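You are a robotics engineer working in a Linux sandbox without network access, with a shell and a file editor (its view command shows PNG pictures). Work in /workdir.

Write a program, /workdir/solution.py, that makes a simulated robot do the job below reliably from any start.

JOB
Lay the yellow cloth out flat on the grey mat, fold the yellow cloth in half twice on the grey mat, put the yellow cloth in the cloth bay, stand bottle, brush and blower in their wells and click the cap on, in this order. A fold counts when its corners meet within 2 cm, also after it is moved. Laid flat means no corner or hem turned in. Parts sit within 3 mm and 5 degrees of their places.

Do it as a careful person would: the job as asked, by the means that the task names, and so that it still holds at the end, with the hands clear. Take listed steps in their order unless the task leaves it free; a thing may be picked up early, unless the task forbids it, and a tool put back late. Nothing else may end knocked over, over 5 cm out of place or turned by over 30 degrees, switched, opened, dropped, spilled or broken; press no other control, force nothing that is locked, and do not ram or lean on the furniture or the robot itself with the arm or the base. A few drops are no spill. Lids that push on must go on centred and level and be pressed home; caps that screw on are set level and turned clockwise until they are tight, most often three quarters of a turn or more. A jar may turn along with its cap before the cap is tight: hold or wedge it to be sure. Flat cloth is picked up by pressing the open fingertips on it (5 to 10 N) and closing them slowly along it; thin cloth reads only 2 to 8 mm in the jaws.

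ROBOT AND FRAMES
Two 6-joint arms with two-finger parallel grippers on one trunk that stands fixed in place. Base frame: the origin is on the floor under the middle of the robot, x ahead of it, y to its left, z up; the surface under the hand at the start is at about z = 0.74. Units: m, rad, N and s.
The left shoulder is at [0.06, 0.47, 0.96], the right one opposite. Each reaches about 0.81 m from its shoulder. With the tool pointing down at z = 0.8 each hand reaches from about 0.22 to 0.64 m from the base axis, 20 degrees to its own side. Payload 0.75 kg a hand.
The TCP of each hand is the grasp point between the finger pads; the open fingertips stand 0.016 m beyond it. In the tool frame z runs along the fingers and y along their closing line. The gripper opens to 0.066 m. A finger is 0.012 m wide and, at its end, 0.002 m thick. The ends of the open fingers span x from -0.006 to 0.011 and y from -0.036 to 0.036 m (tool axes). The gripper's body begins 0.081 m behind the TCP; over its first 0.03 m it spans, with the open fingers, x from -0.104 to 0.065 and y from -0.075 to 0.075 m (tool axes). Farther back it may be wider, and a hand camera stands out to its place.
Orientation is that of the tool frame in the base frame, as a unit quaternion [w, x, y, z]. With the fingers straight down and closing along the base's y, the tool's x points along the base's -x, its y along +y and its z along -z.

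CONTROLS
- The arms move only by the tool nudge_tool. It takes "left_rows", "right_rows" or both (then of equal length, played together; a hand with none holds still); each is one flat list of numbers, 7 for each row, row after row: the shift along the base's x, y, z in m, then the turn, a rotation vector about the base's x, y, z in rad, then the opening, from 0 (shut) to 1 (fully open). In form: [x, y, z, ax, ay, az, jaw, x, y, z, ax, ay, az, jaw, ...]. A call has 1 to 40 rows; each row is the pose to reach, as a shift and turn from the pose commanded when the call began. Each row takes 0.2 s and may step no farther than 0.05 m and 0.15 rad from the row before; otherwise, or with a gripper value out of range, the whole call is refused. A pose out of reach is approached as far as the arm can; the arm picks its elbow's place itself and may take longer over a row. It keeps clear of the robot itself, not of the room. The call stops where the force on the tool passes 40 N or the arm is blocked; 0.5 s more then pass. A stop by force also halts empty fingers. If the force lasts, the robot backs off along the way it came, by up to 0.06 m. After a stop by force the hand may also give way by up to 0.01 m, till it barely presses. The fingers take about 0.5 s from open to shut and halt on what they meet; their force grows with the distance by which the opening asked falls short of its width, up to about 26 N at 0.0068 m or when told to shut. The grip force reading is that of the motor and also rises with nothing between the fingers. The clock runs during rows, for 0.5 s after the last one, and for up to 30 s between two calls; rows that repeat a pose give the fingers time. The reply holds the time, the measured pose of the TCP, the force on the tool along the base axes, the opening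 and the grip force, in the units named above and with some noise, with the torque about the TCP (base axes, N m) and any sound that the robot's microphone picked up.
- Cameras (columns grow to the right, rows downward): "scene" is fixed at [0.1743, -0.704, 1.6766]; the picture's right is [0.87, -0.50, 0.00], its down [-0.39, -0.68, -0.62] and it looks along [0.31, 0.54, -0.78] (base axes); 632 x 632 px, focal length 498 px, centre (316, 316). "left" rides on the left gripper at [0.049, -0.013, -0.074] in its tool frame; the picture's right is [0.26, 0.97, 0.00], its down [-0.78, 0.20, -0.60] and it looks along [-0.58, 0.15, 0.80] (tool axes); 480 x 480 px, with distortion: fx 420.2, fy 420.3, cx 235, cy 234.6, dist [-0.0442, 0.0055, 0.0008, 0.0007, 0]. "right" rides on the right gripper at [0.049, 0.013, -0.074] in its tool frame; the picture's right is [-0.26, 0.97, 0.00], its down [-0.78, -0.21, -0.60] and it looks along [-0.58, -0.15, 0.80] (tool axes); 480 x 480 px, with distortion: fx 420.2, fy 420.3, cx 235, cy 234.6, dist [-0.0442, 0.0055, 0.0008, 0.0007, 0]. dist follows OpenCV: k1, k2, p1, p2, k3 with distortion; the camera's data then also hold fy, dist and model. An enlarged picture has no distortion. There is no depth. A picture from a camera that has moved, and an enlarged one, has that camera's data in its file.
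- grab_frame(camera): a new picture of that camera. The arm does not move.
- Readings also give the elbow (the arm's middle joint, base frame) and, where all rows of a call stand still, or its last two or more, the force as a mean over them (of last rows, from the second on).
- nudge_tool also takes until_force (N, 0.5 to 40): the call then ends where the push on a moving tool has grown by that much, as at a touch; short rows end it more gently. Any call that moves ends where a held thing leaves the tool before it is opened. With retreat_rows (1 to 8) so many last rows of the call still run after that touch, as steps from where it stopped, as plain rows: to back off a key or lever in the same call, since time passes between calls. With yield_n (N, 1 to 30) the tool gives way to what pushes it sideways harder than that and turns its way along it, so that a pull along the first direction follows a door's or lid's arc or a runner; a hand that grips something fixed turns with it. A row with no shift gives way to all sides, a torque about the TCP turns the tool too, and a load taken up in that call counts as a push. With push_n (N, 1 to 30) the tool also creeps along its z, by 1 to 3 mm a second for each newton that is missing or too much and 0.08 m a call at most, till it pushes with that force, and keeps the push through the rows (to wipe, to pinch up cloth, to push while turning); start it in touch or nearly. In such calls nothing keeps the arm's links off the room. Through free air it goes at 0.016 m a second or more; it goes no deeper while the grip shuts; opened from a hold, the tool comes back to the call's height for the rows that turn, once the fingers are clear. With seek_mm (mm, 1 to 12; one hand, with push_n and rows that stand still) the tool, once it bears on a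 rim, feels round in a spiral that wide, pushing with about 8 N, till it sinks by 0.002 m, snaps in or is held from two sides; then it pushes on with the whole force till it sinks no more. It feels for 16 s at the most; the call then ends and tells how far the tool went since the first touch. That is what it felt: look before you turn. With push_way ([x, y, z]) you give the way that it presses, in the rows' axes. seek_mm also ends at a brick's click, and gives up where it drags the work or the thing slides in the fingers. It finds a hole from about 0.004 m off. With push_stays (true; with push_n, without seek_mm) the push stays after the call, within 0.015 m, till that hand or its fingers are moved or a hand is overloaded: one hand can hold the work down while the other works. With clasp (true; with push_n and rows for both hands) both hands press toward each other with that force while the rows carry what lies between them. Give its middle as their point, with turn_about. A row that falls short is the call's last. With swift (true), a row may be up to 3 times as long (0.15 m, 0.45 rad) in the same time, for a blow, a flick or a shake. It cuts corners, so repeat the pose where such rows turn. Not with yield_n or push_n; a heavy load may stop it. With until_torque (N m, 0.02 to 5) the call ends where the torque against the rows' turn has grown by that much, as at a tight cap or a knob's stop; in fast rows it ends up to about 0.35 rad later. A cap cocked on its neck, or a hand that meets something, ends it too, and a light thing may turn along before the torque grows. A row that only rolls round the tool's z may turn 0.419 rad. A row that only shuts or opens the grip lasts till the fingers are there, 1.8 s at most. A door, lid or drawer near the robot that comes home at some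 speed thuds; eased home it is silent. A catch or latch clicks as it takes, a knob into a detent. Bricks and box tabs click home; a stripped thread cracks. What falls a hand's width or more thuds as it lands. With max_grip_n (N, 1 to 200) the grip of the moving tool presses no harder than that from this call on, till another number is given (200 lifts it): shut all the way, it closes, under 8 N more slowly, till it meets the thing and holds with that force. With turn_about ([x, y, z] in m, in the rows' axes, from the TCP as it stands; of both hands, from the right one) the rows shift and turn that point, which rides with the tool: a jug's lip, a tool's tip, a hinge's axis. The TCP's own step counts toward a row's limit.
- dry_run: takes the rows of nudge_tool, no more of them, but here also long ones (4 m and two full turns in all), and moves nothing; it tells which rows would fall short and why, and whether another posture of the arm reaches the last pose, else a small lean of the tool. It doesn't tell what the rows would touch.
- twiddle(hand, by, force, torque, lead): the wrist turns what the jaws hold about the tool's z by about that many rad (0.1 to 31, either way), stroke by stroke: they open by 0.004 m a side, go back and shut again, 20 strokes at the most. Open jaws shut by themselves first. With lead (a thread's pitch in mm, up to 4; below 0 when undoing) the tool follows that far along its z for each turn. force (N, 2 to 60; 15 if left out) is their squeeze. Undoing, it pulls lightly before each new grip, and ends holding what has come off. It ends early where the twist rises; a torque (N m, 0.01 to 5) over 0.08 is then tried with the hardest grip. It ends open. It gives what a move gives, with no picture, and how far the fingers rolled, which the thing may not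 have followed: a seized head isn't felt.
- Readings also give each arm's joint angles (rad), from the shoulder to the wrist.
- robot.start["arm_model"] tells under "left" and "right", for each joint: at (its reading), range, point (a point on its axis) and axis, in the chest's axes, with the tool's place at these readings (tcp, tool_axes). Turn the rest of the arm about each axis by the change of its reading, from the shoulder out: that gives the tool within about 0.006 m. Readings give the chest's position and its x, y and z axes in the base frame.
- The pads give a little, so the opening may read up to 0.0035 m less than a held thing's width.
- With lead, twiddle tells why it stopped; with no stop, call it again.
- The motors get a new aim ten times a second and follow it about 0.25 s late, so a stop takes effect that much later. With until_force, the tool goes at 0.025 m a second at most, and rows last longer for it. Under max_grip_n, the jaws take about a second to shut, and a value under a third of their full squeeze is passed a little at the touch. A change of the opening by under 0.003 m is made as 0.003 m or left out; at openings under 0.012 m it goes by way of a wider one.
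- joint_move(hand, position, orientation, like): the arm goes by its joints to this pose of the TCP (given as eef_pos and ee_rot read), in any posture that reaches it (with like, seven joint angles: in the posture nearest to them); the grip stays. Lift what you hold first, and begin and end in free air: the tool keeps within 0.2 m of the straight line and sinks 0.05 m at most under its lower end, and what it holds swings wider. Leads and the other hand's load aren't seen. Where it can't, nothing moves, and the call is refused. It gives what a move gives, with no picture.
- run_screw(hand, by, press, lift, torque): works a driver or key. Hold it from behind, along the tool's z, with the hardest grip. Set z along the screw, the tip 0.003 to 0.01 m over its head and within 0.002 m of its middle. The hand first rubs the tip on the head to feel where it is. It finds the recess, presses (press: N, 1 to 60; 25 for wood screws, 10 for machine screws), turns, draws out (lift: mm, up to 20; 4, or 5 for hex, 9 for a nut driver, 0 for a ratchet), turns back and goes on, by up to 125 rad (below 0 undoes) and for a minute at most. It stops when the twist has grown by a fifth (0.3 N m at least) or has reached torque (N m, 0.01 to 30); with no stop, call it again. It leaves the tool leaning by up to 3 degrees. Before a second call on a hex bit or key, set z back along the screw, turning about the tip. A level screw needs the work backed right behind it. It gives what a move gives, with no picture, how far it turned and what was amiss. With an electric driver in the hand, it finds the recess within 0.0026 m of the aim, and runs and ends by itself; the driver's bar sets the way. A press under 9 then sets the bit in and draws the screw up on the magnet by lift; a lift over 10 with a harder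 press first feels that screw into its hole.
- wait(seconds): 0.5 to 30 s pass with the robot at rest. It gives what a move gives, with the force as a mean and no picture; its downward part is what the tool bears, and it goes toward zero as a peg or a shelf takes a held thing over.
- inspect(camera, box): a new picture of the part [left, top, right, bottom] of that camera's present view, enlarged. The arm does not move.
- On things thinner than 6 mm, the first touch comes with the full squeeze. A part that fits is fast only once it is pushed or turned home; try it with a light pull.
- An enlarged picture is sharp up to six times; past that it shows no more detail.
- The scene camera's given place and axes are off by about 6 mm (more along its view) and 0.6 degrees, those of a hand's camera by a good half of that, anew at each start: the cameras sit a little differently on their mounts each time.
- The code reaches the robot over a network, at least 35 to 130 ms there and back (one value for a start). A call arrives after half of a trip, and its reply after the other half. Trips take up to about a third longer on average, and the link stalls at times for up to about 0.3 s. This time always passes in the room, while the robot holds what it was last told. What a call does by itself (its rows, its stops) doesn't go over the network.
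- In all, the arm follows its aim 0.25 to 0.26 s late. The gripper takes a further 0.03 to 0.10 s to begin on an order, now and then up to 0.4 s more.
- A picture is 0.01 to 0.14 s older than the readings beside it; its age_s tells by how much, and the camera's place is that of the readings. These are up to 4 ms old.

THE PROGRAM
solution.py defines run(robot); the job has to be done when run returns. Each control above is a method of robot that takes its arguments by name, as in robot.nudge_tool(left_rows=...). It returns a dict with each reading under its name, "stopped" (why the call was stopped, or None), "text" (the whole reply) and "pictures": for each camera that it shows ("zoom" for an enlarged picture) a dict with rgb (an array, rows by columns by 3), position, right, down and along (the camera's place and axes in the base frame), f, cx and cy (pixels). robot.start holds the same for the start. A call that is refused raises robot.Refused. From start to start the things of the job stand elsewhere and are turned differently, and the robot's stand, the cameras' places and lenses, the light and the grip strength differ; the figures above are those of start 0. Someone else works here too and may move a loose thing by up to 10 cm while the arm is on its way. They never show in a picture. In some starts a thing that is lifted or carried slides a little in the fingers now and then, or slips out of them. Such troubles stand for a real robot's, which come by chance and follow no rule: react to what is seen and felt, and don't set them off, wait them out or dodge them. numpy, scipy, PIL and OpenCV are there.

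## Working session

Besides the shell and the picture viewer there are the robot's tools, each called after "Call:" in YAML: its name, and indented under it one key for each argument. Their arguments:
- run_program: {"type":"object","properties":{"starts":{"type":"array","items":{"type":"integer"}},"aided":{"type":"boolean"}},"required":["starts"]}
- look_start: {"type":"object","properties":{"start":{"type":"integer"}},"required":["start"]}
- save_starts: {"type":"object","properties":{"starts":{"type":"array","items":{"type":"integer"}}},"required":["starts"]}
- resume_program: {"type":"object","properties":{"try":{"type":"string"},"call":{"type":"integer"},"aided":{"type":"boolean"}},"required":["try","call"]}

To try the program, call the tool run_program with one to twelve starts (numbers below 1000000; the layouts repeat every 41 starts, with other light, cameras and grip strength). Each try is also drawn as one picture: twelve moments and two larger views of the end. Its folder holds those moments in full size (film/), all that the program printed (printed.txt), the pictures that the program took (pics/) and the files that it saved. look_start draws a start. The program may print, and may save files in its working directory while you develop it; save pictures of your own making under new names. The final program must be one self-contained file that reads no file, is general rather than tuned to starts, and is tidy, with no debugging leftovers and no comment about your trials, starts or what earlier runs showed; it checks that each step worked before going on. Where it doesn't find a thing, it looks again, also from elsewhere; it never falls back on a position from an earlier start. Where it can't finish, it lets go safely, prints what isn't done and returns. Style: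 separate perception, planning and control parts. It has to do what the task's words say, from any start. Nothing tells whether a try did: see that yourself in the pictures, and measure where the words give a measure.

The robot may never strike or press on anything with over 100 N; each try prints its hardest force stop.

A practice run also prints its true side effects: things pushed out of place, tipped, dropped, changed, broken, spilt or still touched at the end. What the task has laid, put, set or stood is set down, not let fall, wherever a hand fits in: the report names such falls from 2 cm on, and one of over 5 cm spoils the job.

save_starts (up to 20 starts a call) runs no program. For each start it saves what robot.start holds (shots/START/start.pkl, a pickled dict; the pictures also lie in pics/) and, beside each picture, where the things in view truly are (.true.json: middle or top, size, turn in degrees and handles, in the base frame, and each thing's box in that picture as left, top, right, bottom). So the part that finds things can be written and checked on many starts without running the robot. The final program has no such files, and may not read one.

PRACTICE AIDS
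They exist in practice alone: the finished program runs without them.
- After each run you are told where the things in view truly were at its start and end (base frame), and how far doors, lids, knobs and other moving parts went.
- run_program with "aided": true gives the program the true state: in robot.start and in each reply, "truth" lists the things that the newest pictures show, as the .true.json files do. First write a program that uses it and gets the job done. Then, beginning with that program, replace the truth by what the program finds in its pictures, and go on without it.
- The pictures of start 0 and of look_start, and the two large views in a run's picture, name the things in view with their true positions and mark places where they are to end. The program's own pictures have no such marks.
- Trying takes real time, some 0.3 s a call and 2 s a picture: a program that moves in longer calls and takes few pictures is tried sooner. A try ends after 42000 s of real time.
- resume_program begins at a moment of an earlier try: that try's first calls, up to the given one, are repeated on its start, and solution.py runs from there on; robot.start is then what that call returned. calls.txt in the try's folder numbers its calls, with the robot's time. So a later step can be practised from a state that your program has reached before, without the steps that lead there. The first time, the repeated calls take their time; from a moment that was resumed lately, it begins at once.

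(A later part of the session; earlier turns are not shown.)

```bash
cd /workdir; sed -n 252,272p src/n_cloth.py; cat src/l_plan_cloth.py
```

```text
                self.worn, self.opposite = [self.rig.tip(hand) - 0.015 * SIDE[hand] * LEFTWARD for hand in HANDS], True
                self.turned = False
                self.release(0.6)
                return
        self.turned = not self.turned
        way = -out if self.turned else out
        self.v = dict(flip=self.turned, away=way[0] > 0, span=span, **{hand[0]: tips is not None and tips[hand].square for hand in HANDS})
        for end, travel in lay_places(self.room, way):
            ends = self.corner_holds(end, out, span - 0.006, 0.016 if self.turned else 0.006)
            if can_hold(self.room, ends):
                break
        self.lay(ends, way, 0.275 if self.turned else 0.285, travel, 0.3 * (way[0] < 0), 1.25, 0.15)
        self.worn = [end.tip + 0.01 * unit(way - SIDE[hand] * LEFTWARD) for hand, end in ends.items()]
        self.release(0.5)
        self.middle = at_height(end - 0.14 * way, TABLE)

    def stroke(self, strokes):
        """Press the shut fingertips down and slide them along."""
        rig = self.rig
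        firsts, shut = {hand: first for hand, (first, _) in strokes.items()}, {hand: 0.0 for hand in strokes}
        self.approach(firsts, shut)
# ======================================================================================================
# Planning: holding and laying the cloth
# ======================================================================================================
LEANS = np.array([LEVEL] + [size * heading(k * np.pi / 6) for size in np.arange(0.08, 1.15, 0.08) for k in range(12)])


class Hold:
    """Where the fingertips are, the bearing that the hand faces, and the level vector that its fingers lean to."""

    def __init__(self, tip, facing, lean=LEVEL):
        self.tip, self.facing, self.lean = np.asarray(tip, float), facing, lean
        turn = rot_exp(np.cross(lean, UP)) @ tool_turn(facing)
        self.pose = Pose(self.tip - turn @ TIP, turn)

    @staticmethod
    def of(hand, pose):
        level = at_height(pose.r[:, 2], 0)
        lean = unit(level) * np.arctan2(norm(level), -pose.r[2, 2])
        home = bearing(pose.p - SHOULDER[hand])
        facing = bearing(-rot_exp(np.cross(UP, lean)) @ pose.r[:, 0])
        return Hold(pose(TIP), home + wrap(facing - home), lean)

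    def at(self, tip, lean=None):
        return Hold(tip, self.facing, self.lean if lean is None else lean)

    def towards(self, other, t):
        return Hold(*(a + t * (b - a) for a, b in zip((self.tip, self.facing, self.lean), (other.tip, other.facing, other.lean))))


def plan_pinch(room, hand, point, facing, slop=0.0, turn=0.0, joints=None, both_ways=True):
    """A hold with both fingertips level at the point, and its cost; None if there is none.

    The hand faces `facing` or its opposite within `slop`, and must be able to turn by `turn` afterwards."""
    home, options = bearing(point - SHOULDER[hand]), []
    for flip in (0, np.pi) if both_ways else (0,):
        for off in 0.15 * np.arange(-int(slop / 0.15), int(slop / 0.15) + 1):
            roll = wrap(facing + flip + off - home)
            twist = 0.12 * (abs(roll) + abs(roll + turn)) + 2 * max(0, abs(roll) - 2.2, abs(roll + turn) - 2.2)
            options += [(2 * abs(off) + abs(tilt) + twist, home + roll, tilt) for tilt in np.arange(-0.6, 0.85, 0.1)]
    for cost, facing, tilt in sorted(options):
        hold = Hold(point, facing, tilt * heading(facing))
        if all(room.admits(hand, pose, 0.045, 0.008, joints) is not None for pose in (hold.pose, hover_over(hold))):
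            return hold, cost
    return None


def hover_over(hold):
    return hold.pose.shifted(-0.05 * hold.pose.r[:, 2])


def plan_tip_pinch(room, hand, tip, turn=0.0, joints=None):
    """Pinch a tip from its two sides: a ridge that runs out to a corner does not curl it."""
    return plan_pinch(room, hand, tip.point - tip.depth * tip.out, bearing(tip.out), 0.95, turn, joints)


def plan_fold_pinches(room, points, turn, flips=(0, np.pi)):
    """Holds at two points that close across the line between them, leaned apart as far as the arms need."""
    inward = {hand: SIDE[hand] * unit(points["left"] - points["right"]) for hand in HANDS}
    options = {hand: [] for hand in HANDS}
    for hand, point in points.items():
        home = bearing(point - SHOULDER[hand])
        for roll in (wrap(bearing(inward[hand]) + flip - home) for flip in flips):
            twist = 0.12 * (abs(roll) + abs(roll + turn)) + 2 * max(0, abs(roll) - 2.4, abs(roll + turn) - 2.2)
            for lean in np.arange(-0.2, 0.95, 0.1):
                hold = Hold(point, home + roll, lean * inward[hand])
                ends = [room.admits(hand, pose, 0.04, 0.008) for pose in (hold.pose, hover_over(hold))]
                if all(q is not None for q in ends):
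                    options[hand].append((twist + (2 if hand == "left" else 1) * (abs(lean) + lean ** 2), hold, ends[0]))
    for left, right in sorted(product(*options.values()), key=lambda pair: pair[0][0] + pair[1][0]):
        if room.arms_apart({"left": left[2], "right": right[2]}) >= ARM_GAP + 0.015:
            return {"left": left[1], "right": right[1]}
    raise Failed("the cloth is out of reach")


def plan_corner_pin(room, joints, corner, way, across):
    """Poses for the left hand, turned about as it is, to press on the cloth beside a corner and to look at that corner from."""
    arm = room.calibration.arm["left"]
    hold = Hold.of("left", arm.tool(joints["left"]))
    for extra, back in product(LEANS[norm(LEANS) < 0.3], (0.03, 0.045, 0.06, 0.075)):
        pin = hold.at(corner - back * way - 0.022 * across + 0.003 * UP, hold.lean + extra).pose
        over = pin.shifted(0.025 * UP - 0.04 * pin.r[:, 2])
        path = straight_path(arm, joints["left"], [over, pin.shifted(0.02 * UP), pin.shifted(-0.003 * UP + 0.008 * way), pin.shifted(0.028 * UP)])
        if path is not None and all(room.clearance("left", q, 0.0) > 0 and room.arms_apart({**joints, "left": q}) > 0.015 for q in path[::2]):
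            return pin, over
    raise Failed("the cloth's corner is out of reach")


def clear_hold(room, hand, hold, last=LEVEL, joints=None):
    """The hold, leaned no more than reach and clearance need; with the added lean and the joint readings."""
    for extra in LEANS[np.argsort(norm(LEANS) + 0.5 * norm(LEANS - last))]:
        leaned = hold.at(hold.tip, hold.lean + extra)
        q = room.admits(hand, leaned.pose, 0.022, 0.008, joints)
        if q is not None:
            return leaned, extra, q
    raise Failed(f"the {hand} hand cannot hold the cloth there")


def blend(first, last, t):
    """Holds on the way between two stages; two hands swing round their middle."""
    holds = {hand: first[hand].towards(hold, t) for hand, hold in last.items()}
    if len(holds) == 1:
        return holds
    a, b, now = (at_height(stage["left"].tip - stage["right"].tip, 0) for stage in (first, last, holds))
    line = heading(bearing(a) + t * wrap(bearing(b) - bearing(a))) * ((1 - t) * norm(a) + t * norm(b))
    return {hand: hold.at(hold.tip - SIDE[hand] * (line - now) / 2) for hand, hold in holds.items()}


def plan_carry(room, joints, stages):
    """Poses that take the hands from their joint readings through stages of holds."""
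    last = {hand: Hold.of(hand, room.calibration.arm[hand].tool(joints[hand])) for hand in stages[0]}
    poses, extras = {hand: [] for hand in last}, {hand: LEVEL for hand in last}
    for stage in stages:
        steps = 1 + int(max(max(norm(hold.tip - last[hand].tip) / 0.04, abs(hold.facing - last[hand].facing) / 0.25)
                            for hand, hold in stage.items()))
        for t in np.arange(1, steps + 1) / steps:
            holds = blend(last, stage, t)
            middle = np.mean([hold.tip for hold in holds.values()], 0)
            for apart in np.arange(0, 0.9, 0.12):
                found = {hand: clear_hold(room, hand, hold.at(hold.tip, hold.lean + apart * unit(at_height(middle - hold.tip, 0))),
                                          extras[hand], joints if len(holds) == 1 else None) for hand, hold in holds.items()}
                if len(holds) == 1 or room.arms_apart({hand: found[hand][2] for hand in HANDS}) >= ARM_GAP:
                    break
            for hand, (hold, extras[hand], _) in found.items():
                poses[hand].append(hold.pose)
        last = stage
    return poses


def lay_stages(ends, way, length, travel, trail, fullness=1.6):
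    """Stages that lay cloth, hanging `length` below the fingertips, along `way` and keep it taut meanwhile.

    Towards the end the fingers lean back at the cloth by `trail`."""
    angles = np.linspace(0, np.pi / 2, 9)
    curve = [(0.0, 1 + 0.03 / length)] + [(0.06 + 0.94 * np.sin(a) ** (2 / fullness), abs(np.cos(a)) ** (2 / fullness)) for a in angles]
    return [{hand: end.at(end.tip - travel * (1 - along) * way + high * length * UP, end.lean - trail * max(0, 1 - high) * way)
             for hand, end in ends.items()} for along, high in curve]


def can_hold(room, holds):
    try:
        return all(clear_hold(room, hand, hold) for hand, hold in holds.items())
    except Failed:
        return False


def edge_turn(tips):
    """The turn that brings the edge between the hands' tips across the robot."""
    return wrap(np.pi / 2 - bearing(tips["left"].point - tips["right"].point))


def freshness(tip, worn, turned=False):
    """Corners that were just held are pleated, or folded if the cloth was turned over, and better left to hang."""
    return 1.0 if all(norm(tip.point - point) > 0.06 for point in worn) else 0.3 if turned else 0.75 if tip.square else 0.45


def edge_candidates(outline, worn, turned):
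    """Pairs of tips, each with how likely they end one edge of the cloth and are good to hold."""
    pairs = []
    for a, b in permutations(outline.tips, 2):
        edge, span = outline.between(a, b), norm(b.point - a.point)
        if (0.23 if outline.area < 0.45 * CLOTH_SIDE ** 2 else 0.17) < span < 0.345 and len(edge) * outline.CELL < 1.5 * span:
            bulge = np.abs((edge - a.point) @ np.cross(unit(b.point - a.point), UP)).max()
            ends = np.prod([tip.score * (1 + 0.3 * tip.square) * freshness(tip, worn, turned) for tip in (a, b)])
            pairs.append((ends * np.clip((span - 0.05) / 0.24, 0, 1) * np.exp(-(bulge / 0.055) ** 2), a, b))
    return [pair for pair in pairs if pair[0] > 0.07]


def second_corner(room, outline, held, joints, hung):
    """The tip for the left hand, while the right holds cloth that trails from it; or None.

    The end of a hem is preferred. Once the cloth has hung, its farthest point is a corner for certain."""
    held, options = at_height(held, TABLE), []
    farthest = outline.tip_near(outline.points[norm(outline.points - held).argmax()])
    for tip in outline.tips + [farthest]:
        apart = norm(tip.point - held)
        plan = apart > 0.13 and plan_tip_pinch(room, "left", tip, 0.0, joints)
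        if plan:
            worth = np.sqrt(tip.score) * np.exp(-(max(0, apart - 0.27) / 0.06) ** 2) * np.interp((tip.point - held)[0], [0.04, 0.12], [1, 0.35])
            options.append(((max(worth, 0.55) if hung and tip is farthest else worth) * np.exp(-0.3 * plan[1]), tip))
    return max((option for option in options if option[0] > 0.03), key=lambda option: option[0], default=(0, None))[1]


def apex_candidates(outline, ends):
    """With two opposite corners lying at `ends`: each of them with the point that lies farthest off their line."""
    offsets = (outline.points - ends[0]) @ np.cross(unit(ends[1] - ends[0]), UP)
    ends = [outline.tip_near(end) for end in ends]
    apexes = [outline.tip_near(outline.points[k]) for k in (offsets.argmin(), offsets.argmax()) if abs(offsets[k]) > 0.06]
    return [(abs(offsets[apex.index]) * (0.5 + apex.score) * (0.5 + end.score), apex, end)
            for apex in apexes for end in ends if 0.15 < norm(apex.point - end.point) < 0.345]


def choose_pair(room, candidates):
    """The best of the pairs of tips that the hands can take, by hand; or None."""
    best = (0.0, None)
    for quality, a, b in sorted(candidates, key=lambda pair: -pair[0]):
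        for tips in ({"left": a, "right": b}, {"left": b, "right": a}):
            turn = edge_turn(tips)
            if abs(turn) < 2.0 and quality > best[0]:
                plans = [plan_tip_pinch(room, hand, tip, turn) for hand, tip in tips.items()]
                if None not in plans and room.arms_apart({hand: room.calibration.arm[hand].joints(plan[0].pose)
                                                          for hand, plan in zip(tips, plans)}) > ARM_GAP:
                    value = quality * np.exp(-0.12 * (abs(turn) + plans[0][1] + plans[1][1]))
                    best = max(best, (value, tips), key=lambda option: option[0])
    return best[1]


def side_candidates(outline, square, worn, turned):
    """The ends of each side of a cloth that lies about square, with how good they are to hold."""
    tips = [outline.tip_near(outline.points[norm(outline.points - corner).argmin()]) for corner in square.corners]
    worth = [np.exp(-norm(tip.point - corner) / 0.035) * freshness(tip, worn, turned) for tip, corner in zip(tips, square.corners)]
    return [(worth[k - 1] * worth[k], tips[k - 1], tips[k]) for k in range(4)]


def plan_stroke(room, hand, start, end, leaning=LEVEL):
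    """Holds for the shut fingertips at both ends of a stroke, leaned about as asked; or None."""
    home = bearing(start - SHOULDER[hand])
    facing = home + wrap(bearing(end - start) + np.pi / 2 - home, np.pi)
    for lean in leaning + LEANS[norm(LEANS + leaning) < 0.9]:
        first, last = Hold(start, facing, lean), Hold(end, facing, lean)
        if all(room.admits(hand, pose, 0.0, 0.005) is not None for hold in (last, first) for pose in (hold.pose, hover_over(hold))):
            return first, last
    return None


def plan_pin(room, hand, point, leaning):
    """A hold for the shut fingertips to keep the cloth down with."""
    stroke = plan_stroke(room, hand, point, point + 1e-4 * LEFTWARD, leaning)
    if stroke is None:
        raise Failed("the cloth is out of reach")
    return stroke[0]


def stroke_start(outline, square, corner):
    """Where a fingertip has a firm hold on the cloth beside a corner."""
    return outline.points[norm(outline.points - square.corners[corner]).argmin()] - 0.028 * square.outward(16 * corner)


def plan_drag(room, outline, square, middle):
    """Strokes beside the two leading corners that draw the cloth ahead or back, until it lies squared up at `middle`."""
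    mat, way, strokes = room.calibration.mat, np.sign((middle - square.pose.p)[0]), {}
    for hand, corner in zip(HANDS, (2, 1) if way > 0 else (3, 0)):
        start = stroke_start(outline, square, corner)
        end = middle + mat.r @ ([way * CLOTH_SIDE / 2, -SIDE[hand] * (CLOTH_SIDE / 2 + 0.001), 0] + square.pose.r.T @ (start - square.corners[corner]))
        options = (plan_stroke(room, hand, start - inset * AHEAD, end - inset * AHEAD) for inset in way * np.arange(0, 0.06, 0.006))
        strokes[hand] = next((stroke for stroke in options if stroke), None)
    if None in strokes.values():
        raise Failed("the cloth's corners are out of reach")
    return strokes


def plan_unskew(room, outline, square, skew):
    """Strokes that draw two opposite corners apart, so far as to take this much skew out of the cloth."""
    length, strokes = CLOTH_SIDE * abs(skew) / np.sqrt(8), {}
    for hand, corner in zip(HANDS, (3, 1) if skew > 0 else (2, 0)):
        start, out = stroke_start(outline, square, corner), square.outward(16 * corner)
        options = (plan_stroke(room, hand, start - inset * AHEAD, start + length * out - inset * AHEAD) for inset in np.arange(0, 0.08, 0.008))
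        strokes[hand] = next((stroke for stroke in options if stroke), None)
    if None in strokes.values():
        raise Failed("the cloth's corners are out of reach")
    return strokes


class Clamp:
    """A hand that comes from the side, for a grip on the cloth's two faces.

    The fingers lean by `lean` to the bearing `azimuth`; with `roll` at a quarter turn, one is over the other."""

    def __init__(self, tip, azimuth, lean, roll):
        self.tip, self.azimuth, self.lean, self.roll = tip, azimuth, lean, roll
        self.pose = Hold(tip, azimuth + roll, lean * heading(azimuth)).pose

    @staticmethod
    def of(hand, pose):
        hold = Hold.of(hand, pose)
        return Clamp(hold.tip, bearing(hold.lean), norm(hold.lean), wrap(hold.facing - bearing(hold.lean)))


class Scoop:
    """The way of a clamp's lower fingertip in under an edge, near the end of a strip that runs along `way`."""

    def __init__(self, edge, inward, way, opening, depth, lean=0.8, slant=0.15):
        self.edge, self.inward, self.way, self.opening, self.depth = edge, inward, way, opening, depth
        self.lean, self.along = lean, np.cos(slant) * inward - np.sin(slant) * way

    def pose(self, depth, height):
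        """With the lower fingertip so far inside the edge, and so high over the table."""
        upper = np.cos(self.lean) * self.along + np.sin(self.lean) * UP
        tip = at_height(self.edge + depth * self.inward, TABLE + height) + (self.opening / 2 + 0.002) * upper
        return Clamp(tip, bearing(self.along), self.lean, np.sign(np.cross(self.inward, self.way)[2]) * np.pi / 2).pose

    @property
    def hover(self):
        return self.pose(-0.025, 0.035)


def plan_scoop(room, hand, *place):
    """The scoop with the first lean and slant that the arm can make."""
    for slant, lean in product((0.15, 0.0, 0.3, -0.15, -0.3), (0.8, 0.7)):
        scoop = Scoop(*place, lean, slant)
        if all(room.admits(hand, pose, scoop.opening, 0.0) is not None
               for pose in (scoop.pose(-0.016, 0.003), scoop.pose(scoop.depth, 0.003), scoop.hover)):
            return scoop
    raise Failed("the cloth's edge is out of reach")


def plan_lean_over(room, hand, tip, scoop):
    """The pose of a clamp like that of a scoop, with its fingertips at a point; leaned as far as the arm can."""
    for lean, slant in product((0.8, 0.7, 0.6), (0.15, 0.0, 0.3, -0.15, -0.3)):
        pose = Clamp(tip, bearing(np.cos(slant) * scoop.inward - np.sin(slant) * scoop.way), lean,
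                     np.sign(np.cross(scoop.inward, scoop.way)[2]) * np.pi / 2).pose
        if room.admits(hand, pose, 0.004, 0.0) is not None:
            return pose
    raise Failed("the cloth's edge is out of reach")


def flip_poses(first, last, count=16):
    """Poses on a high arc from one clamp to another, rolling over on the way."""
    poses = []
    for t in np.arange(1, count + 1) / count:
        cosine, sine = np.cos(np.pi * t), abs(np.sin(np.pi * t))
        along, high = 0.5 - 0.5 * np.sign(cosine) * abs(cosine) ** 1.54, sine ** 1.54
        rolled = 0.5 + 0.5 * np.sign(2 * t - 1) * abs(2 * t - 1) ** 1.3
        poses.append(Clamp(first.tip + along * (last.tip - first.tip) + (0.5 * high * norm(last.tip - first.tip) + 0.006 * sine) * UP,
                           first.azimuth + along * wrap(last.azimuth - first.azimuth),
                           first.lean + t * (last.lean - first.lean) + 0.3 * high, first.roll + rolled * (last.roll - first.roll)).pose)
    return poses


def plan_flip(room, hand, q, tip, scoop):
    """Poses that take a clamp from the joint readings q to `tip` and turn it over, as fully as the arm can; or None."""
    arm = room.calibration.arm[hand]
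    first = Clamp.of(hand, arm.tool(q))
    options = product(np.arange(-0.1, 0.75, 0.1), (0.75, 0.85, 0.95, 1.05), np.arange(0, 0.75, 0.1))
    for slant, lean, short in sorted(options, key=lambda how: abs(how[0] - 0.15) + 0.5 * abs(how[1] - 0.85) + 0.8 * how[2]):
        last = Clamp(tip, bearing(np.cos(slant) * scoop.inward + np.sin(slant) * scoop.way), lean,
                     first.roll + np.sign(first.roll) * (np.pi - short))
        end = arm.joints(last.pose)
        if end is None or abs(end[5]) > 2.85 or arm.joints(last.pose.shifted(0.015 * unit(at_height(tip - SHOULDER[hand], 0)))) is None:
            continue
        if room.clearance(hand, end, 0.02) > 0.003:
            poses = flip_poses(first, last)
            path = straight_path(arm, q, poses)
            if path is not None and min(room.clearance(hand, step, 0.003) for step in path[::2]) > 0:
                return poses
    return None


def plan_edge_pinch(room, hand, edge, inward, opening):
    """A hold with one fingertip on the table before a thick edge, and the other on top of the cloth."""
    home = bearing(edge - SHOULDER[hand])
    facing = home + wrap(bearing(inward) + np.pi / 2 - home, np.pi)
    for tilt in sorted(np.arange(-0.5, 0.7, 0.1), key=abs):
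        hold = Hold(edge + (opening / 2 - 0.008) * inward + 0.003 * UP, facing, (0.02 + 0.006 / opening) * inward + tilt * heading(facing))
        if all(room.admits(hand, pose, opening, 0.005) is not None for pose in (hold.pose.shifted(0.03 * inward), hover_over(hold), hold.pose)):
            return hold
    raise Failed("the cloth's edge is out of reach")


def room_ahead(room, ys, gap):
    """How far ahead cloth may come at these places across the robot, with a gap to the leaflet."""
    normal, foot = room.leaflet.r[:, 0], room.leaflet.p
    return min(foot[0] - (gap + (y - foot[1]) * normal[1]) / normal[0] for y in ys)


def cloth_place(room, way):
    """The farthest (way 1) or nearest (-1) place for the flat cloth's middle: on the mat, and where both hands reach."""
    mat = room.calibration.mat
    y = mat.p[1] + np.clip(0.35 * (-0.055 - mat.p[1]), -0.03, 0.03)
    reached = SHOULDER["left"][0] + np.sqrt(0.69 ** 2 - (SHOULDER["left"][1] - y - CLOTH_SIDE / 2 + 0.02) ** 2) + 0.03
    far = min(mat.p[0] + 0.03, max(mat.p[0] - 0.022, reached - CLOTH_SIDE / 2),
              room_ahead(room, y + CLOTH_SIDE / 2 * np.array([1, -1]), 0.018) - CLOTH_SIDE / 2)
    near = mat.p[0] - 0.034
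    return np.array([max(far, near) if way > 0 else near, y, TABLE])


def lay_places(room, way):
    """Where the middle between the hands may end a lay along `way`, with the length of their way there; the best first."""
    mat = room.calibration.mat
    if way[0] < 0:
        y, x = cloth_place(room, -1)[1], max(mat.p[0] - 0.185, 0.258)
        return [(np.array([x, y, 0]), min(0.34, room_ahead(room, (y - 0.15, y + 0.15), 0.01) - x))]
    y = np.clip(-0.04, mat.p[1] - 0.03, mat.p[1] + 0.045)
    return [(np.array([x, y, 0]), x - 0.262) for x in min(0.605, room_ahead(room, (y - 0.15, y + 0.15), 0.04)) - np.arange(0, 0.08, 0.015)]


def draw_goal(room, square, way, length):
    """Where to draw the cloth to; for a draw of this length back towards the robot it may leave the mat."""
    goal = cloth_place(room, way)
    if way < 0:
        goal[0] = max(min(goal[0], square.pose.p[0] - length), goal[0] - 0.028, 0.392)
    return goal


def strip_place(room):
    """Where the middle of the first fold is to lie, for the strip to be on the mat and both its ends in reach."""
    mat = room.calibration.mat
    y = min(-0.125, mat.p[1] + 0.048)
    x = min(0.44, room_ahead(room, (y, y + CLOTH_SIDE / 2), 0.035) - CLOTH_SIDE / 2)
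    return np.array([max(x, mat.p[0] - 0.04, 0.405), y, TABLE])
```

```bash
cd /workdir; cat src/m_control.py src/d_cloth.py
```

```text
# ======================================================================================================
# Control: moving the arms and taking pictures
# ======================================================================================================
class Rig:
    """The robot. It follows paths of joint readings, with each joint's aim led by its sag and friction."""
    ROW_TIME, ROW_SHIFT, ROW_TURN, CALL_ROWS = 0.2, 0.048, 0.145, 40

    def __init__(self, robot):
        self.robot = robot
        self.calibration = self.room = None
        self.slack = {hand: np.zeros(6) for hand in HANDS}  # where each aim lies within its joint's friction, -1 to 1
        self.load = {hand: None for hand in HANDS}
        self.sounds = []
        self.read(robot.start)
        self.jaw = {hand: float(np.clip(self.opening[hand] / JAW_SPAN, 0, 1)) for hand in HANDS}

    def read(self, reply):
        self.reply, self.clock = reply, reply["clock"]
        self.listen(reply)
        self.joints = {hand: np.array(reply[hand + "_joint angles"])[[0, 1, 3, 4, 5, 6]]
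                       * [SIDE[hand], 1, 1, SIDE[hand], 1, SIDE[hand]] for hand in HANDS}
        self.opening = {hand: reply[hand + "_opening"] for hand in HANDS}
        self.force = {hand: np.array(reply.get(hand + "_mean force", reply[hand + "_wrist_force"])) for hand in HANDS}

    def listen(self, reply):
        if reply.get("heard"):
            self.sounds.append(str(reply["heard"]))

    def arm(self, hand):
        return self.calibration.arm[hand] if self.calibration else ArmModel(hand, np.zeros(18))

    def tool(self, hand):
        return self.arm(hand).tool(self.joints[hand])

    def tip(self, hand):
        return self.tool(hand)(TIP)

    def view(self, camera, picture):
        view = View(camera, picture, self.joints, self.opening)
        if self.calibration:
            view.pose = self.calibration.camera_pose(view)
        return view

    def look(self, camera, box=None):
        if box is None:
            reply = self.robot.grab_frame(camera=camera)
        else:
            reply = self.robot.inspect(camera=camera, box=[int(round(edge)) for edge in box])
        self.listen(reply)
        return self.view(camera, next(iter(reply["pictures"].values())))

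    def wait(self, seconds):
        self.read(self.robot.wait(seconds=seconds))

    def aim(self, hand, q):
        sag, friction = servo_lead(hand, q)
        return q + sag + 0.9 * friction * self.slack[hand]

    def timed(self, paths, speed):
        """The paths at one point a row, eased in and out."""
        costs = []
        for hand, path in paths.items():
            poses = [forward(hand, q) for q in path]
            gaps = np.array([a.gap(b) for a, b in zip(poses, poses[1:])])
            costs += [gaps[:, 0] / speed, gaps[:, 1] / min(0.65, 8 * speed), np.abs(np.diff(path, axis=0)).max(1) / 0.9]
        clock = np.r_[0, np.cumsum(np.max(costs, 0) / self.ROW_TIME + 1e-6)]
        ramp = 2.5 if speed > 0.06 else 1.0
        for count in range(1, 2000):
            pace = np.minimum(1, np.minimum(np.arange(count) + 1, count - np.arange(count)) / ramp)
            if pace.sum() >= clock[-1]:
                break
        places = np.interp(np.cumsum(pace) / pace.sum() * clock[-1], clock, np.arange(len(clock)))
        return {hand: resample(path, places) for hand, path in paths.items()}

    def play(self, tracks, jaws=None, **options):
        """Send the hands through joint readings, one a row. `jaws`: an opening for each row, by hand."""
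        count = len(next(iter(tracks.values())))
        aims = {}
        for hand, track in tracks.items():
            last = self.joints[hand]
            aims[hand] = [np.r_[self.aim(hand, last), self.jaw[hand]]]
            for q, jaw in zip(track, (jaws or {}).get(hand, [self.jaw[hand]] * count)):
                self.slack[hand] = np.clip(self.slack[hand] + (q - last) / 0.0012, -1, 1)
                aims[hand].append(np.r_[self.aim(hand, q), jaw])
                last = q
        places = [0.0]
        for k in range(count):
            gaps = np.array([forward(hand, rows[k]).gap(forward(hand, rows[k + 1])) for hand, rows in aims.items()])
            pieces = int((gaps / [self.ROW_SHIFT, self.ROW_TURN]).max()) + 1
            places += list(k + np.arange(1, pieces + 1) / pieces)
        aims = {hand: resample(rows, places) for hand, rows in aims.items()}
        for first in range(0, len(places) - 1, self.CALL_ROWS):
            rows = {}
            for hand, part in aims.items():
                origin = forward(hand, part[first])
                rows[hand] = [(pose.p - origin.p, rot_log(pose.r @ origin.r.T), row[6])
                              for row in part[first + 1:first + 1 + self.CALL_ROWS] for pose in [forward(hand, row)]]
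            if self.send(rows, **options):
                break
        return self.reply["stopped"]

    def send(self, rows, **options):
        """One call with rows of (shift, turn, opening) by hand. Gives why it was stopped, or None."""
        flat = {hand + "_rows": [float(v) for shift, turn, jaw in part for v in (*shift, *turn, np.clip(jaw, 0, 1))]
                for hand, part in rows.items()}
        self.read(self.robot.nudge_tool(**flat, **options))
        for hand, part in rows.items():
            self.jaw[hand] = float(part[-1][2])
        return self.reply["stopped"]

    def follow(self, paths, speed=0.2, hold=0, jaws=None, **options):
        """Follow paths together; `jaws` are openings taken up on the way."""
        tracks = {hand: np.vstack([track] + [track[-1]] * hold) for hand, track in self.timed(stretch_paths(paths), speed).items()}
        rows = {hand: [jaw] * len(tracks[hand]) for hand, jaw in (jaws or {}).items()}
        return self.play(tracks, rows, **options)

    def glide(self, poses, speed=0.15, **options):
        """Move along straight lines. `poses`: for each hand a list of the same length."""
        last, counts = {hand: self.tool(hand) for hand in poses}, []
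        for stage in zip(*poses.values()):
            counts.append(max(steps_between(last[hand], pose) for hand, pose in zip(poses, stage)))
            last = dict(zip(poses, stage))
        paths = {hand: straight_path(self.arm(hand), self.joints[hand], way, counts) for hand, way in poses.items()}
        if any(path is None for path in paths.values()):
            raise Failed("a pose is out of reach")
        return self.follow(paths, speed, **options)

    def shift(self, shifts, speed, jaws=None):
        """Shift each hand by the first of its shifts that it can reach; failing that, as far as the arm gets."""
        poses = {hand: next(([pose] for by in options for pose in [self.tool(hand).shifted(by)]
                             if straight_path(self.arm(hand), self.joints[hand], [pose]) is not None), None)
                 for hand, options in shifts.items()}
        try:
            if None not in poses.values():
                return self.glide(poses, speed, jaws=jaws)
        except Failed:
            pass
        return self.send({hand: [(t * options[0], LEVEL, (jaws or self.jaw)[hand]) for t in np.linspace(0.2, 1, 5)]
                          for hand, options in shifts.items()})

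    def withdraw(self, hands, by=0.055):
        """Draw the hands back along their fingers, and towards their shoulders if reach demands it."""
        self.shift({hand: [by * (share * unit(at_height(SHOULDER[hand] - tool.p, 0)) - tool.r[:, 2]) for share in np.arange(0, 1.6, 0.2)]
                    for hand in hands for tool in [self.tool(hand)]}, 0.08)

    def route(self, goals):
        """Stages of paths to the goals: both hands at once if they pass each other, else one after the other."""
        choices = [tee(free_paths(self.room, hand, self.joints[hand], goal, self.opening[hand], self.load[hand]), 1)[0]
                   for hand, goal in goals.items()]
        least = min(0.02, self.room.arms_apart(self.joints) - 0.003, self.room.arms_apart({**self.joints, **goals}) - 0.003)
        for count in (1, None):
            for paths in product(*(islice(copy(choice), count) for choice in choices)):
                paths = dict(zip(goals, paths))
                for groups in ([list(goals)], [[hand] for hand in goals], [[hand] for hand in reversed(goals)]):
                    joints, stages, gap = dict(self.joints), [], np.inf
                    for group in groups:
                        stages.append(stretch_paths({hand: paths[hand] for hand in group}))
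                        for step in zip(*stages[-1].values()):
                            joints.update(zip(group, step))
                            gap = min(gap, self.room.arms_apart(joints))
                    if gap >= least:
                        return stages
        return None

    def travel(self, goals, speed=0.22, jaws=None, **options):
        """Go to joint readings by a free way, if need be by way of the resting poses."""
        if not goals:
            return
        stages = self.route(goals)
        for hand in goals:
            detour = None if stages else self.route({hand: resting_joints(self.room, hand)})
            if detour:
                self.follow(detour[0], speed)
                stages = self.route(goals)
        if not stages:
            raise Failed("the arms have no free way")
        for stage in stages:
            if self.follow(stage, speed, jaws={hand: jaw for hand, jaw in (jaws or {}).items() if hand in stage}, **options):
                raise Failed("an arm was stopped on its way: " + self.reply["stopped"])

    def settle(self, poses, within=0.001, tries=4):
        """Correct the hands' poses in free air until they are there."""
        for _ in range(tries):
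            goals = {hand: self.arm(hand).joints(pose, self.joints[hand]) for hand, pose in poses.items()
                     if np.dot(self.tool(hand).gap(pose), [1, 0.06]) > within}
            goals = {hand: np.array([q, q]) for hand, q in goals.items() if q is not None}
            if not goals:
                break
            self.play(goals)

    def grip(self, jaws, rows=1, **options):
        """Bring the jaws to these openings, evenly over so many rows, with the arms still."""
        return self.send({hand: [(np.zeros(3), np.zeros(3), value) for value in np.linspace(self.jaw[hand], jaw, rows + 1)[1:]]
                          for hand, jaw in jaws.items()}, **options)

    def sight(self, targets, distance, **how):
        """Pictures of a target from each named hand."""
        goals = {}
        for hand, target in targets.items():
            others = {**self.joints, **goals} if goals or len(targets) == 1 else None
            goal = plan_view(self.room, hand, target, distance, others, load=self.load[hand], **how)
            if goal is not None:
                goals[hand] = goal
        return self.look_from(goals)

    def look_from(self, goals):
        """Take the hands to these joint readings, and a picture from each."""
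        self.travel(goals, hold=1, jaws={hand: 1.0 for hand in goals if self.load[hand] is None})
        return [self.learn(hand) for hand in goals]

    def learn(self, hand):
        """A picture from a hand. As long as the case is untouched, it also improves the calibration."""
        view = self.look(hand)
        if self.room.pushed_case is None:
            self.calibration.add(view)
        return view

    def rest(self, *hands):
        self.travel({hand: resting_joints(self.room, hand) for hand in hands})
# ======================================================================================================
# Perception: the leaflet and the cloth
# ======================================================================================================
def ground_grid(corner, shape, cell, z):
    return at_height(np.asarray(corner) + cell * np.stack(np.indices(shape), -1), z)


def top_view(view, ground, arms):
    """The colours that a picture has at these points, and where it shows them unhidden by the robot."""
    pixels = view.project(ground)
    clear = view.shows(ground, 2) & (sample(robot_mask(view, arms).astype(np.float32), pixels) < 0.01)
    return sample(view.colours(), pixels), clear


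def find_leaflet(views, calibration):
    """The frame at the middle of the leaflet's foot, with x into the leaflet; None if it is not seen."""
    cell, corner, shape = 0.005, np.array([-0.05, -0.6]), (120, 240)
    ground = calibration.mat(ground_grid(corner, shape, cell, TABLE))
    white, seen = np.zeros(shape, np.float32), np.zeros(shape, np.float32)
    for view in views:
        colours, clear = top_view(view, ground, calibration.arm)
        table = table_colour(colours[clear])
        if table is not None:
            red, blue, light = (colours - table).transpose(2, 0, 1)
            white += clear & (red > 0.1) & (blue < -0.1) & (blue > -0.6) & (light > 0.05)
            seen += clear
    white /= np.maximum(seen, 1)
    local = ground_grid(-cell * np.array([20, 52]), (41, 105), cell, 0.0)
    best = (0.25, None)
    for yaw in np.radians(np.arange(-24, 25, 1.0)):
        x, y = (local @ rot_z(yaw))[..., :2].transpose(2, 0, 1)
        pattern = np.where((x > -0.02) & (x < 0.015) & (np.abs(y) < LEAFLET_HALF + 0.03), -1.0, 0.0)
        pattern[(x > 0) & (x < 0.015) & (np.abs(y) < LEAFLET_HALF)] = 1
        scores = cv2.matchTemplate(white, pattern.astype(np.float32), cv2.TM_CCORR) / (pattern > 0).sum()
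        if scores.max() > best[0]:
            index = np.array(np.unravel_index(scores.argmax(), scores.shape))
            best = (scores.max(), calibration.mat @ Pose(at_height(corner + cell * (index + [20, 52]), 0.0), rot_z(yaw)))
    return best[1]


class Tip:
    """A point where the cloth's outline turns sharply; `angles` are taken over 12, 30 and 70 mm of the outline."""

    def __init__(self, index, point, out, angles):
        self.index, self.point, self.out, self.angles = index, point, out, angles
        near, middle, far = np.degrees(angles)
        self.square = near < 125 and abs(middle - 90) < 22 and far > 65
        sharp = np.clip((150 - near) / 45, 0.1, 1)
        self.score = sharp * np.clip((135 - middle) / 35, 0.05, 1) * np.clip((150 - far) / 50, 0.2, 1)
        self.depth = np.interp(middle, [50, 80], [0.014, 0.018])  # how far in it is pinched, and with what opening
        self.opening = np.clip(2 * self.depth * np.tan(min(angles[1], 2.0) / 2) + 0.016, 0.028, 0.046)


class Outline:
    """The cloth's outline on a level plane: what is yellow in every picture that shows it."""
    CELL, CORNER, SHAPE = 0.002, np.array([0.17, -0.75]), (360, 720)

    def __init__(self, views, calibration, z=TABLE + 0.002):
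        ground = ground_grid(self.CORNER, self.SHAPE, self.CELL, z)
        on_table = calibration.mat.inv()(ground)[..., 0] > -MAT_HALF - 0.022
        seen, cloth, vivid = np.zeros(self.SHAPE, bool), on_table, np.zeros(self.SHAPE, bool)
        for view in views:
            colours, clear = top_view(view, ground, calibration.arm)
            red, blue = colours[..., 0], colours[..., 1]
            yellow = (blue < -0.36) & (red > -0.08) & (red < 0.45)
            seen, cloth, vivid = seen | clear, cloth & (yellow | ~clear), vivid | (clear & yellow & (blue < -0.7))
        labels, count = ndimage.label(ndimage.binary_closing(cloth & seen))
        sizes = ndimage.sum(vivid, labels, np.arange(1, count + 1))
        self.found = count > 0 and sizes.max() > 25
        if not self.found:
            return
        self.mask = ndimage.binary_fill_holes(labels == sizes.argmax() + 1)
        self.area = self.mask.sum() * self.CELL ** 2
        self.centre = ground[self.mask].mean(0)
        contours = cv2.findContours(self.mask.astype(np.uint8), cv2.RETR_EXTERNAL, cv2.CHAIN_APPROX_NONE)[0]
        cells = max(contours, key=len)[:, 0, ::-1]
        rim = ndimage.gaussian_filter1d(cells.astype(float), 0.8, axis=0, mode="wrap")
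        lengths = np.r_[0, np.cumsum(norm(np.diff(np.vstack([rim, rim[:1]]), axis=0)))]
        rim = resample(np.vstack([rim, rim[:1]]), np.interp(np.arange(0, lengths[-1], 1.0), lengths, np.arange(len(lengths))))
        self.known = ~ndimage.binary_dilation(~seen, iterations=3)[tuple(np.round(rim).astype(int).T)]
        self.points = at_height(self.CORNER + self.CELL * rim, TABLE)
        self.angles = [self.inner_angles(reach) for reach in (0.012, 0.03, 0.07)]
        self.tips = self.find_tips()

    def inner_angles(self, reach):
        steps = int(round(reach / self.CELL))
        back, on = (unit(np.roll(self.points, s, 0) - self.points) for s in (steps, -steps))
        return np.arctan2(np.cross(on, back)[:, 2], (on * back).sum(1)) % (2 * np.pi), back, on

    def tip_at(self, index):
        _, back, on = self.angles[1]
        return Tip(index, self.points[index], -unit(back[index] + on[index]), [angles[0][index] for angles in self.angles])

    def find_tips(self):
        near, middle, _ = (angles[0] for angles in self.angles)
        turn = near + 0.5 * middle
        clear = ndimage.minimum_filter1d(self.known, 7, mode="wrap")
        peaks = (turn == ndimage.minimum_filter1d(turn, 17, mode="wrap")) & (near < 2.55) & (middle < 2.6) & clear
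        return [self.tip_at(index) for index in np.flatnonzero(peaks)]

    def tip_near(self, point):
        """The best tip near a point, or else the nearest place on the outline."""
        near = [tip for tip in self.tips if norm(tip.point - at_height(point, TABLE)) < 0.04]
        return max(near, key=lambda tip: tip.score) if near else self.tip_at(norm(self.points - point).argmin())

    def gaps(self):
        """The middle of each stretch of the outline that no picture showed, the longest first."""
        labels, count = ndimage.label(~self.known)
        stretches = sorted((self.points[labels == k + 1] for k in range(count)), key=len, reverse=True)
        return [stretch.mean(0) for stretch in stretches if len(stretch) > 4]

    def offset(self, point, outward, reach=0.02):
        """How far outside of a point the outline runs, over `reach` to each side of it; None if it is not seen there."""
        offsets = (self.points[self.known] - point if self.found else np.zeros((0, 3))) @ np.column_stack([outward, np.cross(UP, outward)])
        near = (np.abs(offsets) < [0.028, reach]).all(1)
        return np.median(offsets[near, 0]) if near.sum() > 0.5 * reach / self.CELL else None

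    def corner(self, guess, a, b):
        """Where the edges that face the directions a and b meet, near a guess; None if they are not seen there."""
        offsets = [self.offset(guess - 0.03 * other, outward) for outward, other in ((a, b), (b, a))]
        return None if None in offsets else guess + offsets[0] * a + offsets[1] * b

    def between(self, a, b):
        """The outline from tip a to tip b, counter-clockwise."""
        return np.roll(self.points, -a.index, 0)[:(b.index - a.index) % len(self.points) + 1]


class Sheet:
    """Four straight edges fitted to an outline. Corners: near right, far right, far left, near left."""

    def __init__(self, outline):
        points = outline.points[outline.known]
        box = at_height(cv2.boxPoints(cv2.minAreaRect(points[:, :2].astype(np.float32))), TABLE)
        corners = box[np.argsort([bearing(corner - box.mean(0)) for corner in box])]
        for _ in range(3):
            starts, ways = corners, unit(np.roll(corners, -1, 0) - corners)
            offsets = np.einsum("nkj,kj->nk", points[:, None] - starts, np.cross(ways, UP))
            owner, lines = np.abs(offsets).argmin(1), []
            for k in range(4):
                side = points[owner == k] if (owner == k).sum() > 5 else np.roll(corners, -k, 0)[:2]
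                vx, vy, x, y = cv2.fitLine((side[:, :2] * 1000).astype(np.float32), cv2.DIST_HUBER, 1.5, 0.01, 0.001)[:, 0]
                lines.append(np.cross([x / 1000, y / 1000, 1], [vx, vy, 0]))
            meetings = np.cross(np.roll(lines, 1, 0), lines)
            if np.abs(meetings[:, 2]).min() > 0.5:
                corners = at_height(meetings[:, :2] / meetings[:, 2:], TABLE)
        self.corners, self.centre = corners, corners.mean(0)
        self.sides = norm(np.roll(corners, -1, 0) - corners)  # right, far, left, near
        self.across = unit(corners[2] + corners[3] - corners[0] - corners[1])
        self.ahead = np.cross(self.across, UP)
        self.ragged = np.abs(offsets).min(1).max()  # the outline's largest departure from the edges
        self.blunt = np.array([norm(points - corner).min() for corner in corners])  # what each corner lacks

    def size_error(self, deep, wide):
        return np.abs(self.sides - [deep, wide, deep, wide]).max()


class Square:
    """What the whole cloth would cover, laid along as much of the outline as it can be; it may be a little skew.

    Corners: near right, far right, far left, near left. The rim has 16 places from each corner on."""

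    def __init__(self, outline, trusted=np.zeros(3)):
        """The edge that faces the direction `trusted` is preferred."""
        points, middles = outline.points[outline.known] - outline.centre, np.arange(-0.08, 0.08, 0.001)

        def two_edges(angle):
            along = points @ heading(angle) - middles[:, None]
            beyond = np.abs(along) - CLOTH_SIDE / 2 + 0.002
            scores = (np.exp(-(beyond / 0.005) ** 2) * (1 + 0.3 * np.sign(along) * (heading(angle) @ trusted))
                      - np.clip(beyond / 0.008 - 1, 0, 1)).sum(1)
            return scores.max(), angle, middles[scores.argmax()]
        yaw = max(np.radians(np.arange(-45, 45, 1.5)), key=lambda angle: two_edges(angle)[0] + two_edges(angle + np.pi / 2)[0])
        scores, angles, offsets = np.transpose([max(two_edges(yaw + quarter + more) for more in np.radians(np.arange(-5, 5.1, 0.25)))
                                                for quarter in (0, np.pi / 2)])
        self.support = scores.sum() * outline.CELL / (4 * CLOTH_SIDE)  # the share of its rim that the outline follows
        signs = np.array([[-1, -1], [1, -1], [1, 1], [-1, 1]])
        self.corners = outline.centre + at_height((offsets + CLOTH_SIDE / 2 * signs) @ np.linalg.inv([heading(a)[:2] for a in angles]).T, 0)
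        self.corners[:, 2] = TABLE
        self.pose = Pose(self.corners.mean(0), rot_z(angles.mean() - np.pi / 4))
        self.skew = angles[1] - angles[0] - np.pi / 2  # above zero, the near right and far left corners are too far apart
        self.rim = np.linspace(self.corners, np.roll(self.corners, -1, 0), 16, endpoint=False).transpose(1, 0, 2).reshape(-1, 3)
        self.lack = norm(self.rim[:, None] - outline.points).min(1)  # how far each place on the rim is from the cloth

    def faults(self, allowed):
        """The corners, and the worst place of each edge between them, where cloth is lacking."""
        edges = [first + 3 + self.lack[first + 3:first + 14].argmax() for first in (0, 16, 32, 48)]
        return ([place for place in (0, 16, 32, 48) if self.lack[place] > allowed + 0.001]
                + [place for place in edges if self.lack[place] > allowed and 3 < place % 16 < 13])

    def outward(self, place):
        corner = 16 * (place // 16)
        return unit((self.rim[place] if place == corner else self.rim[corner + 8]) - self.pose.p)
```

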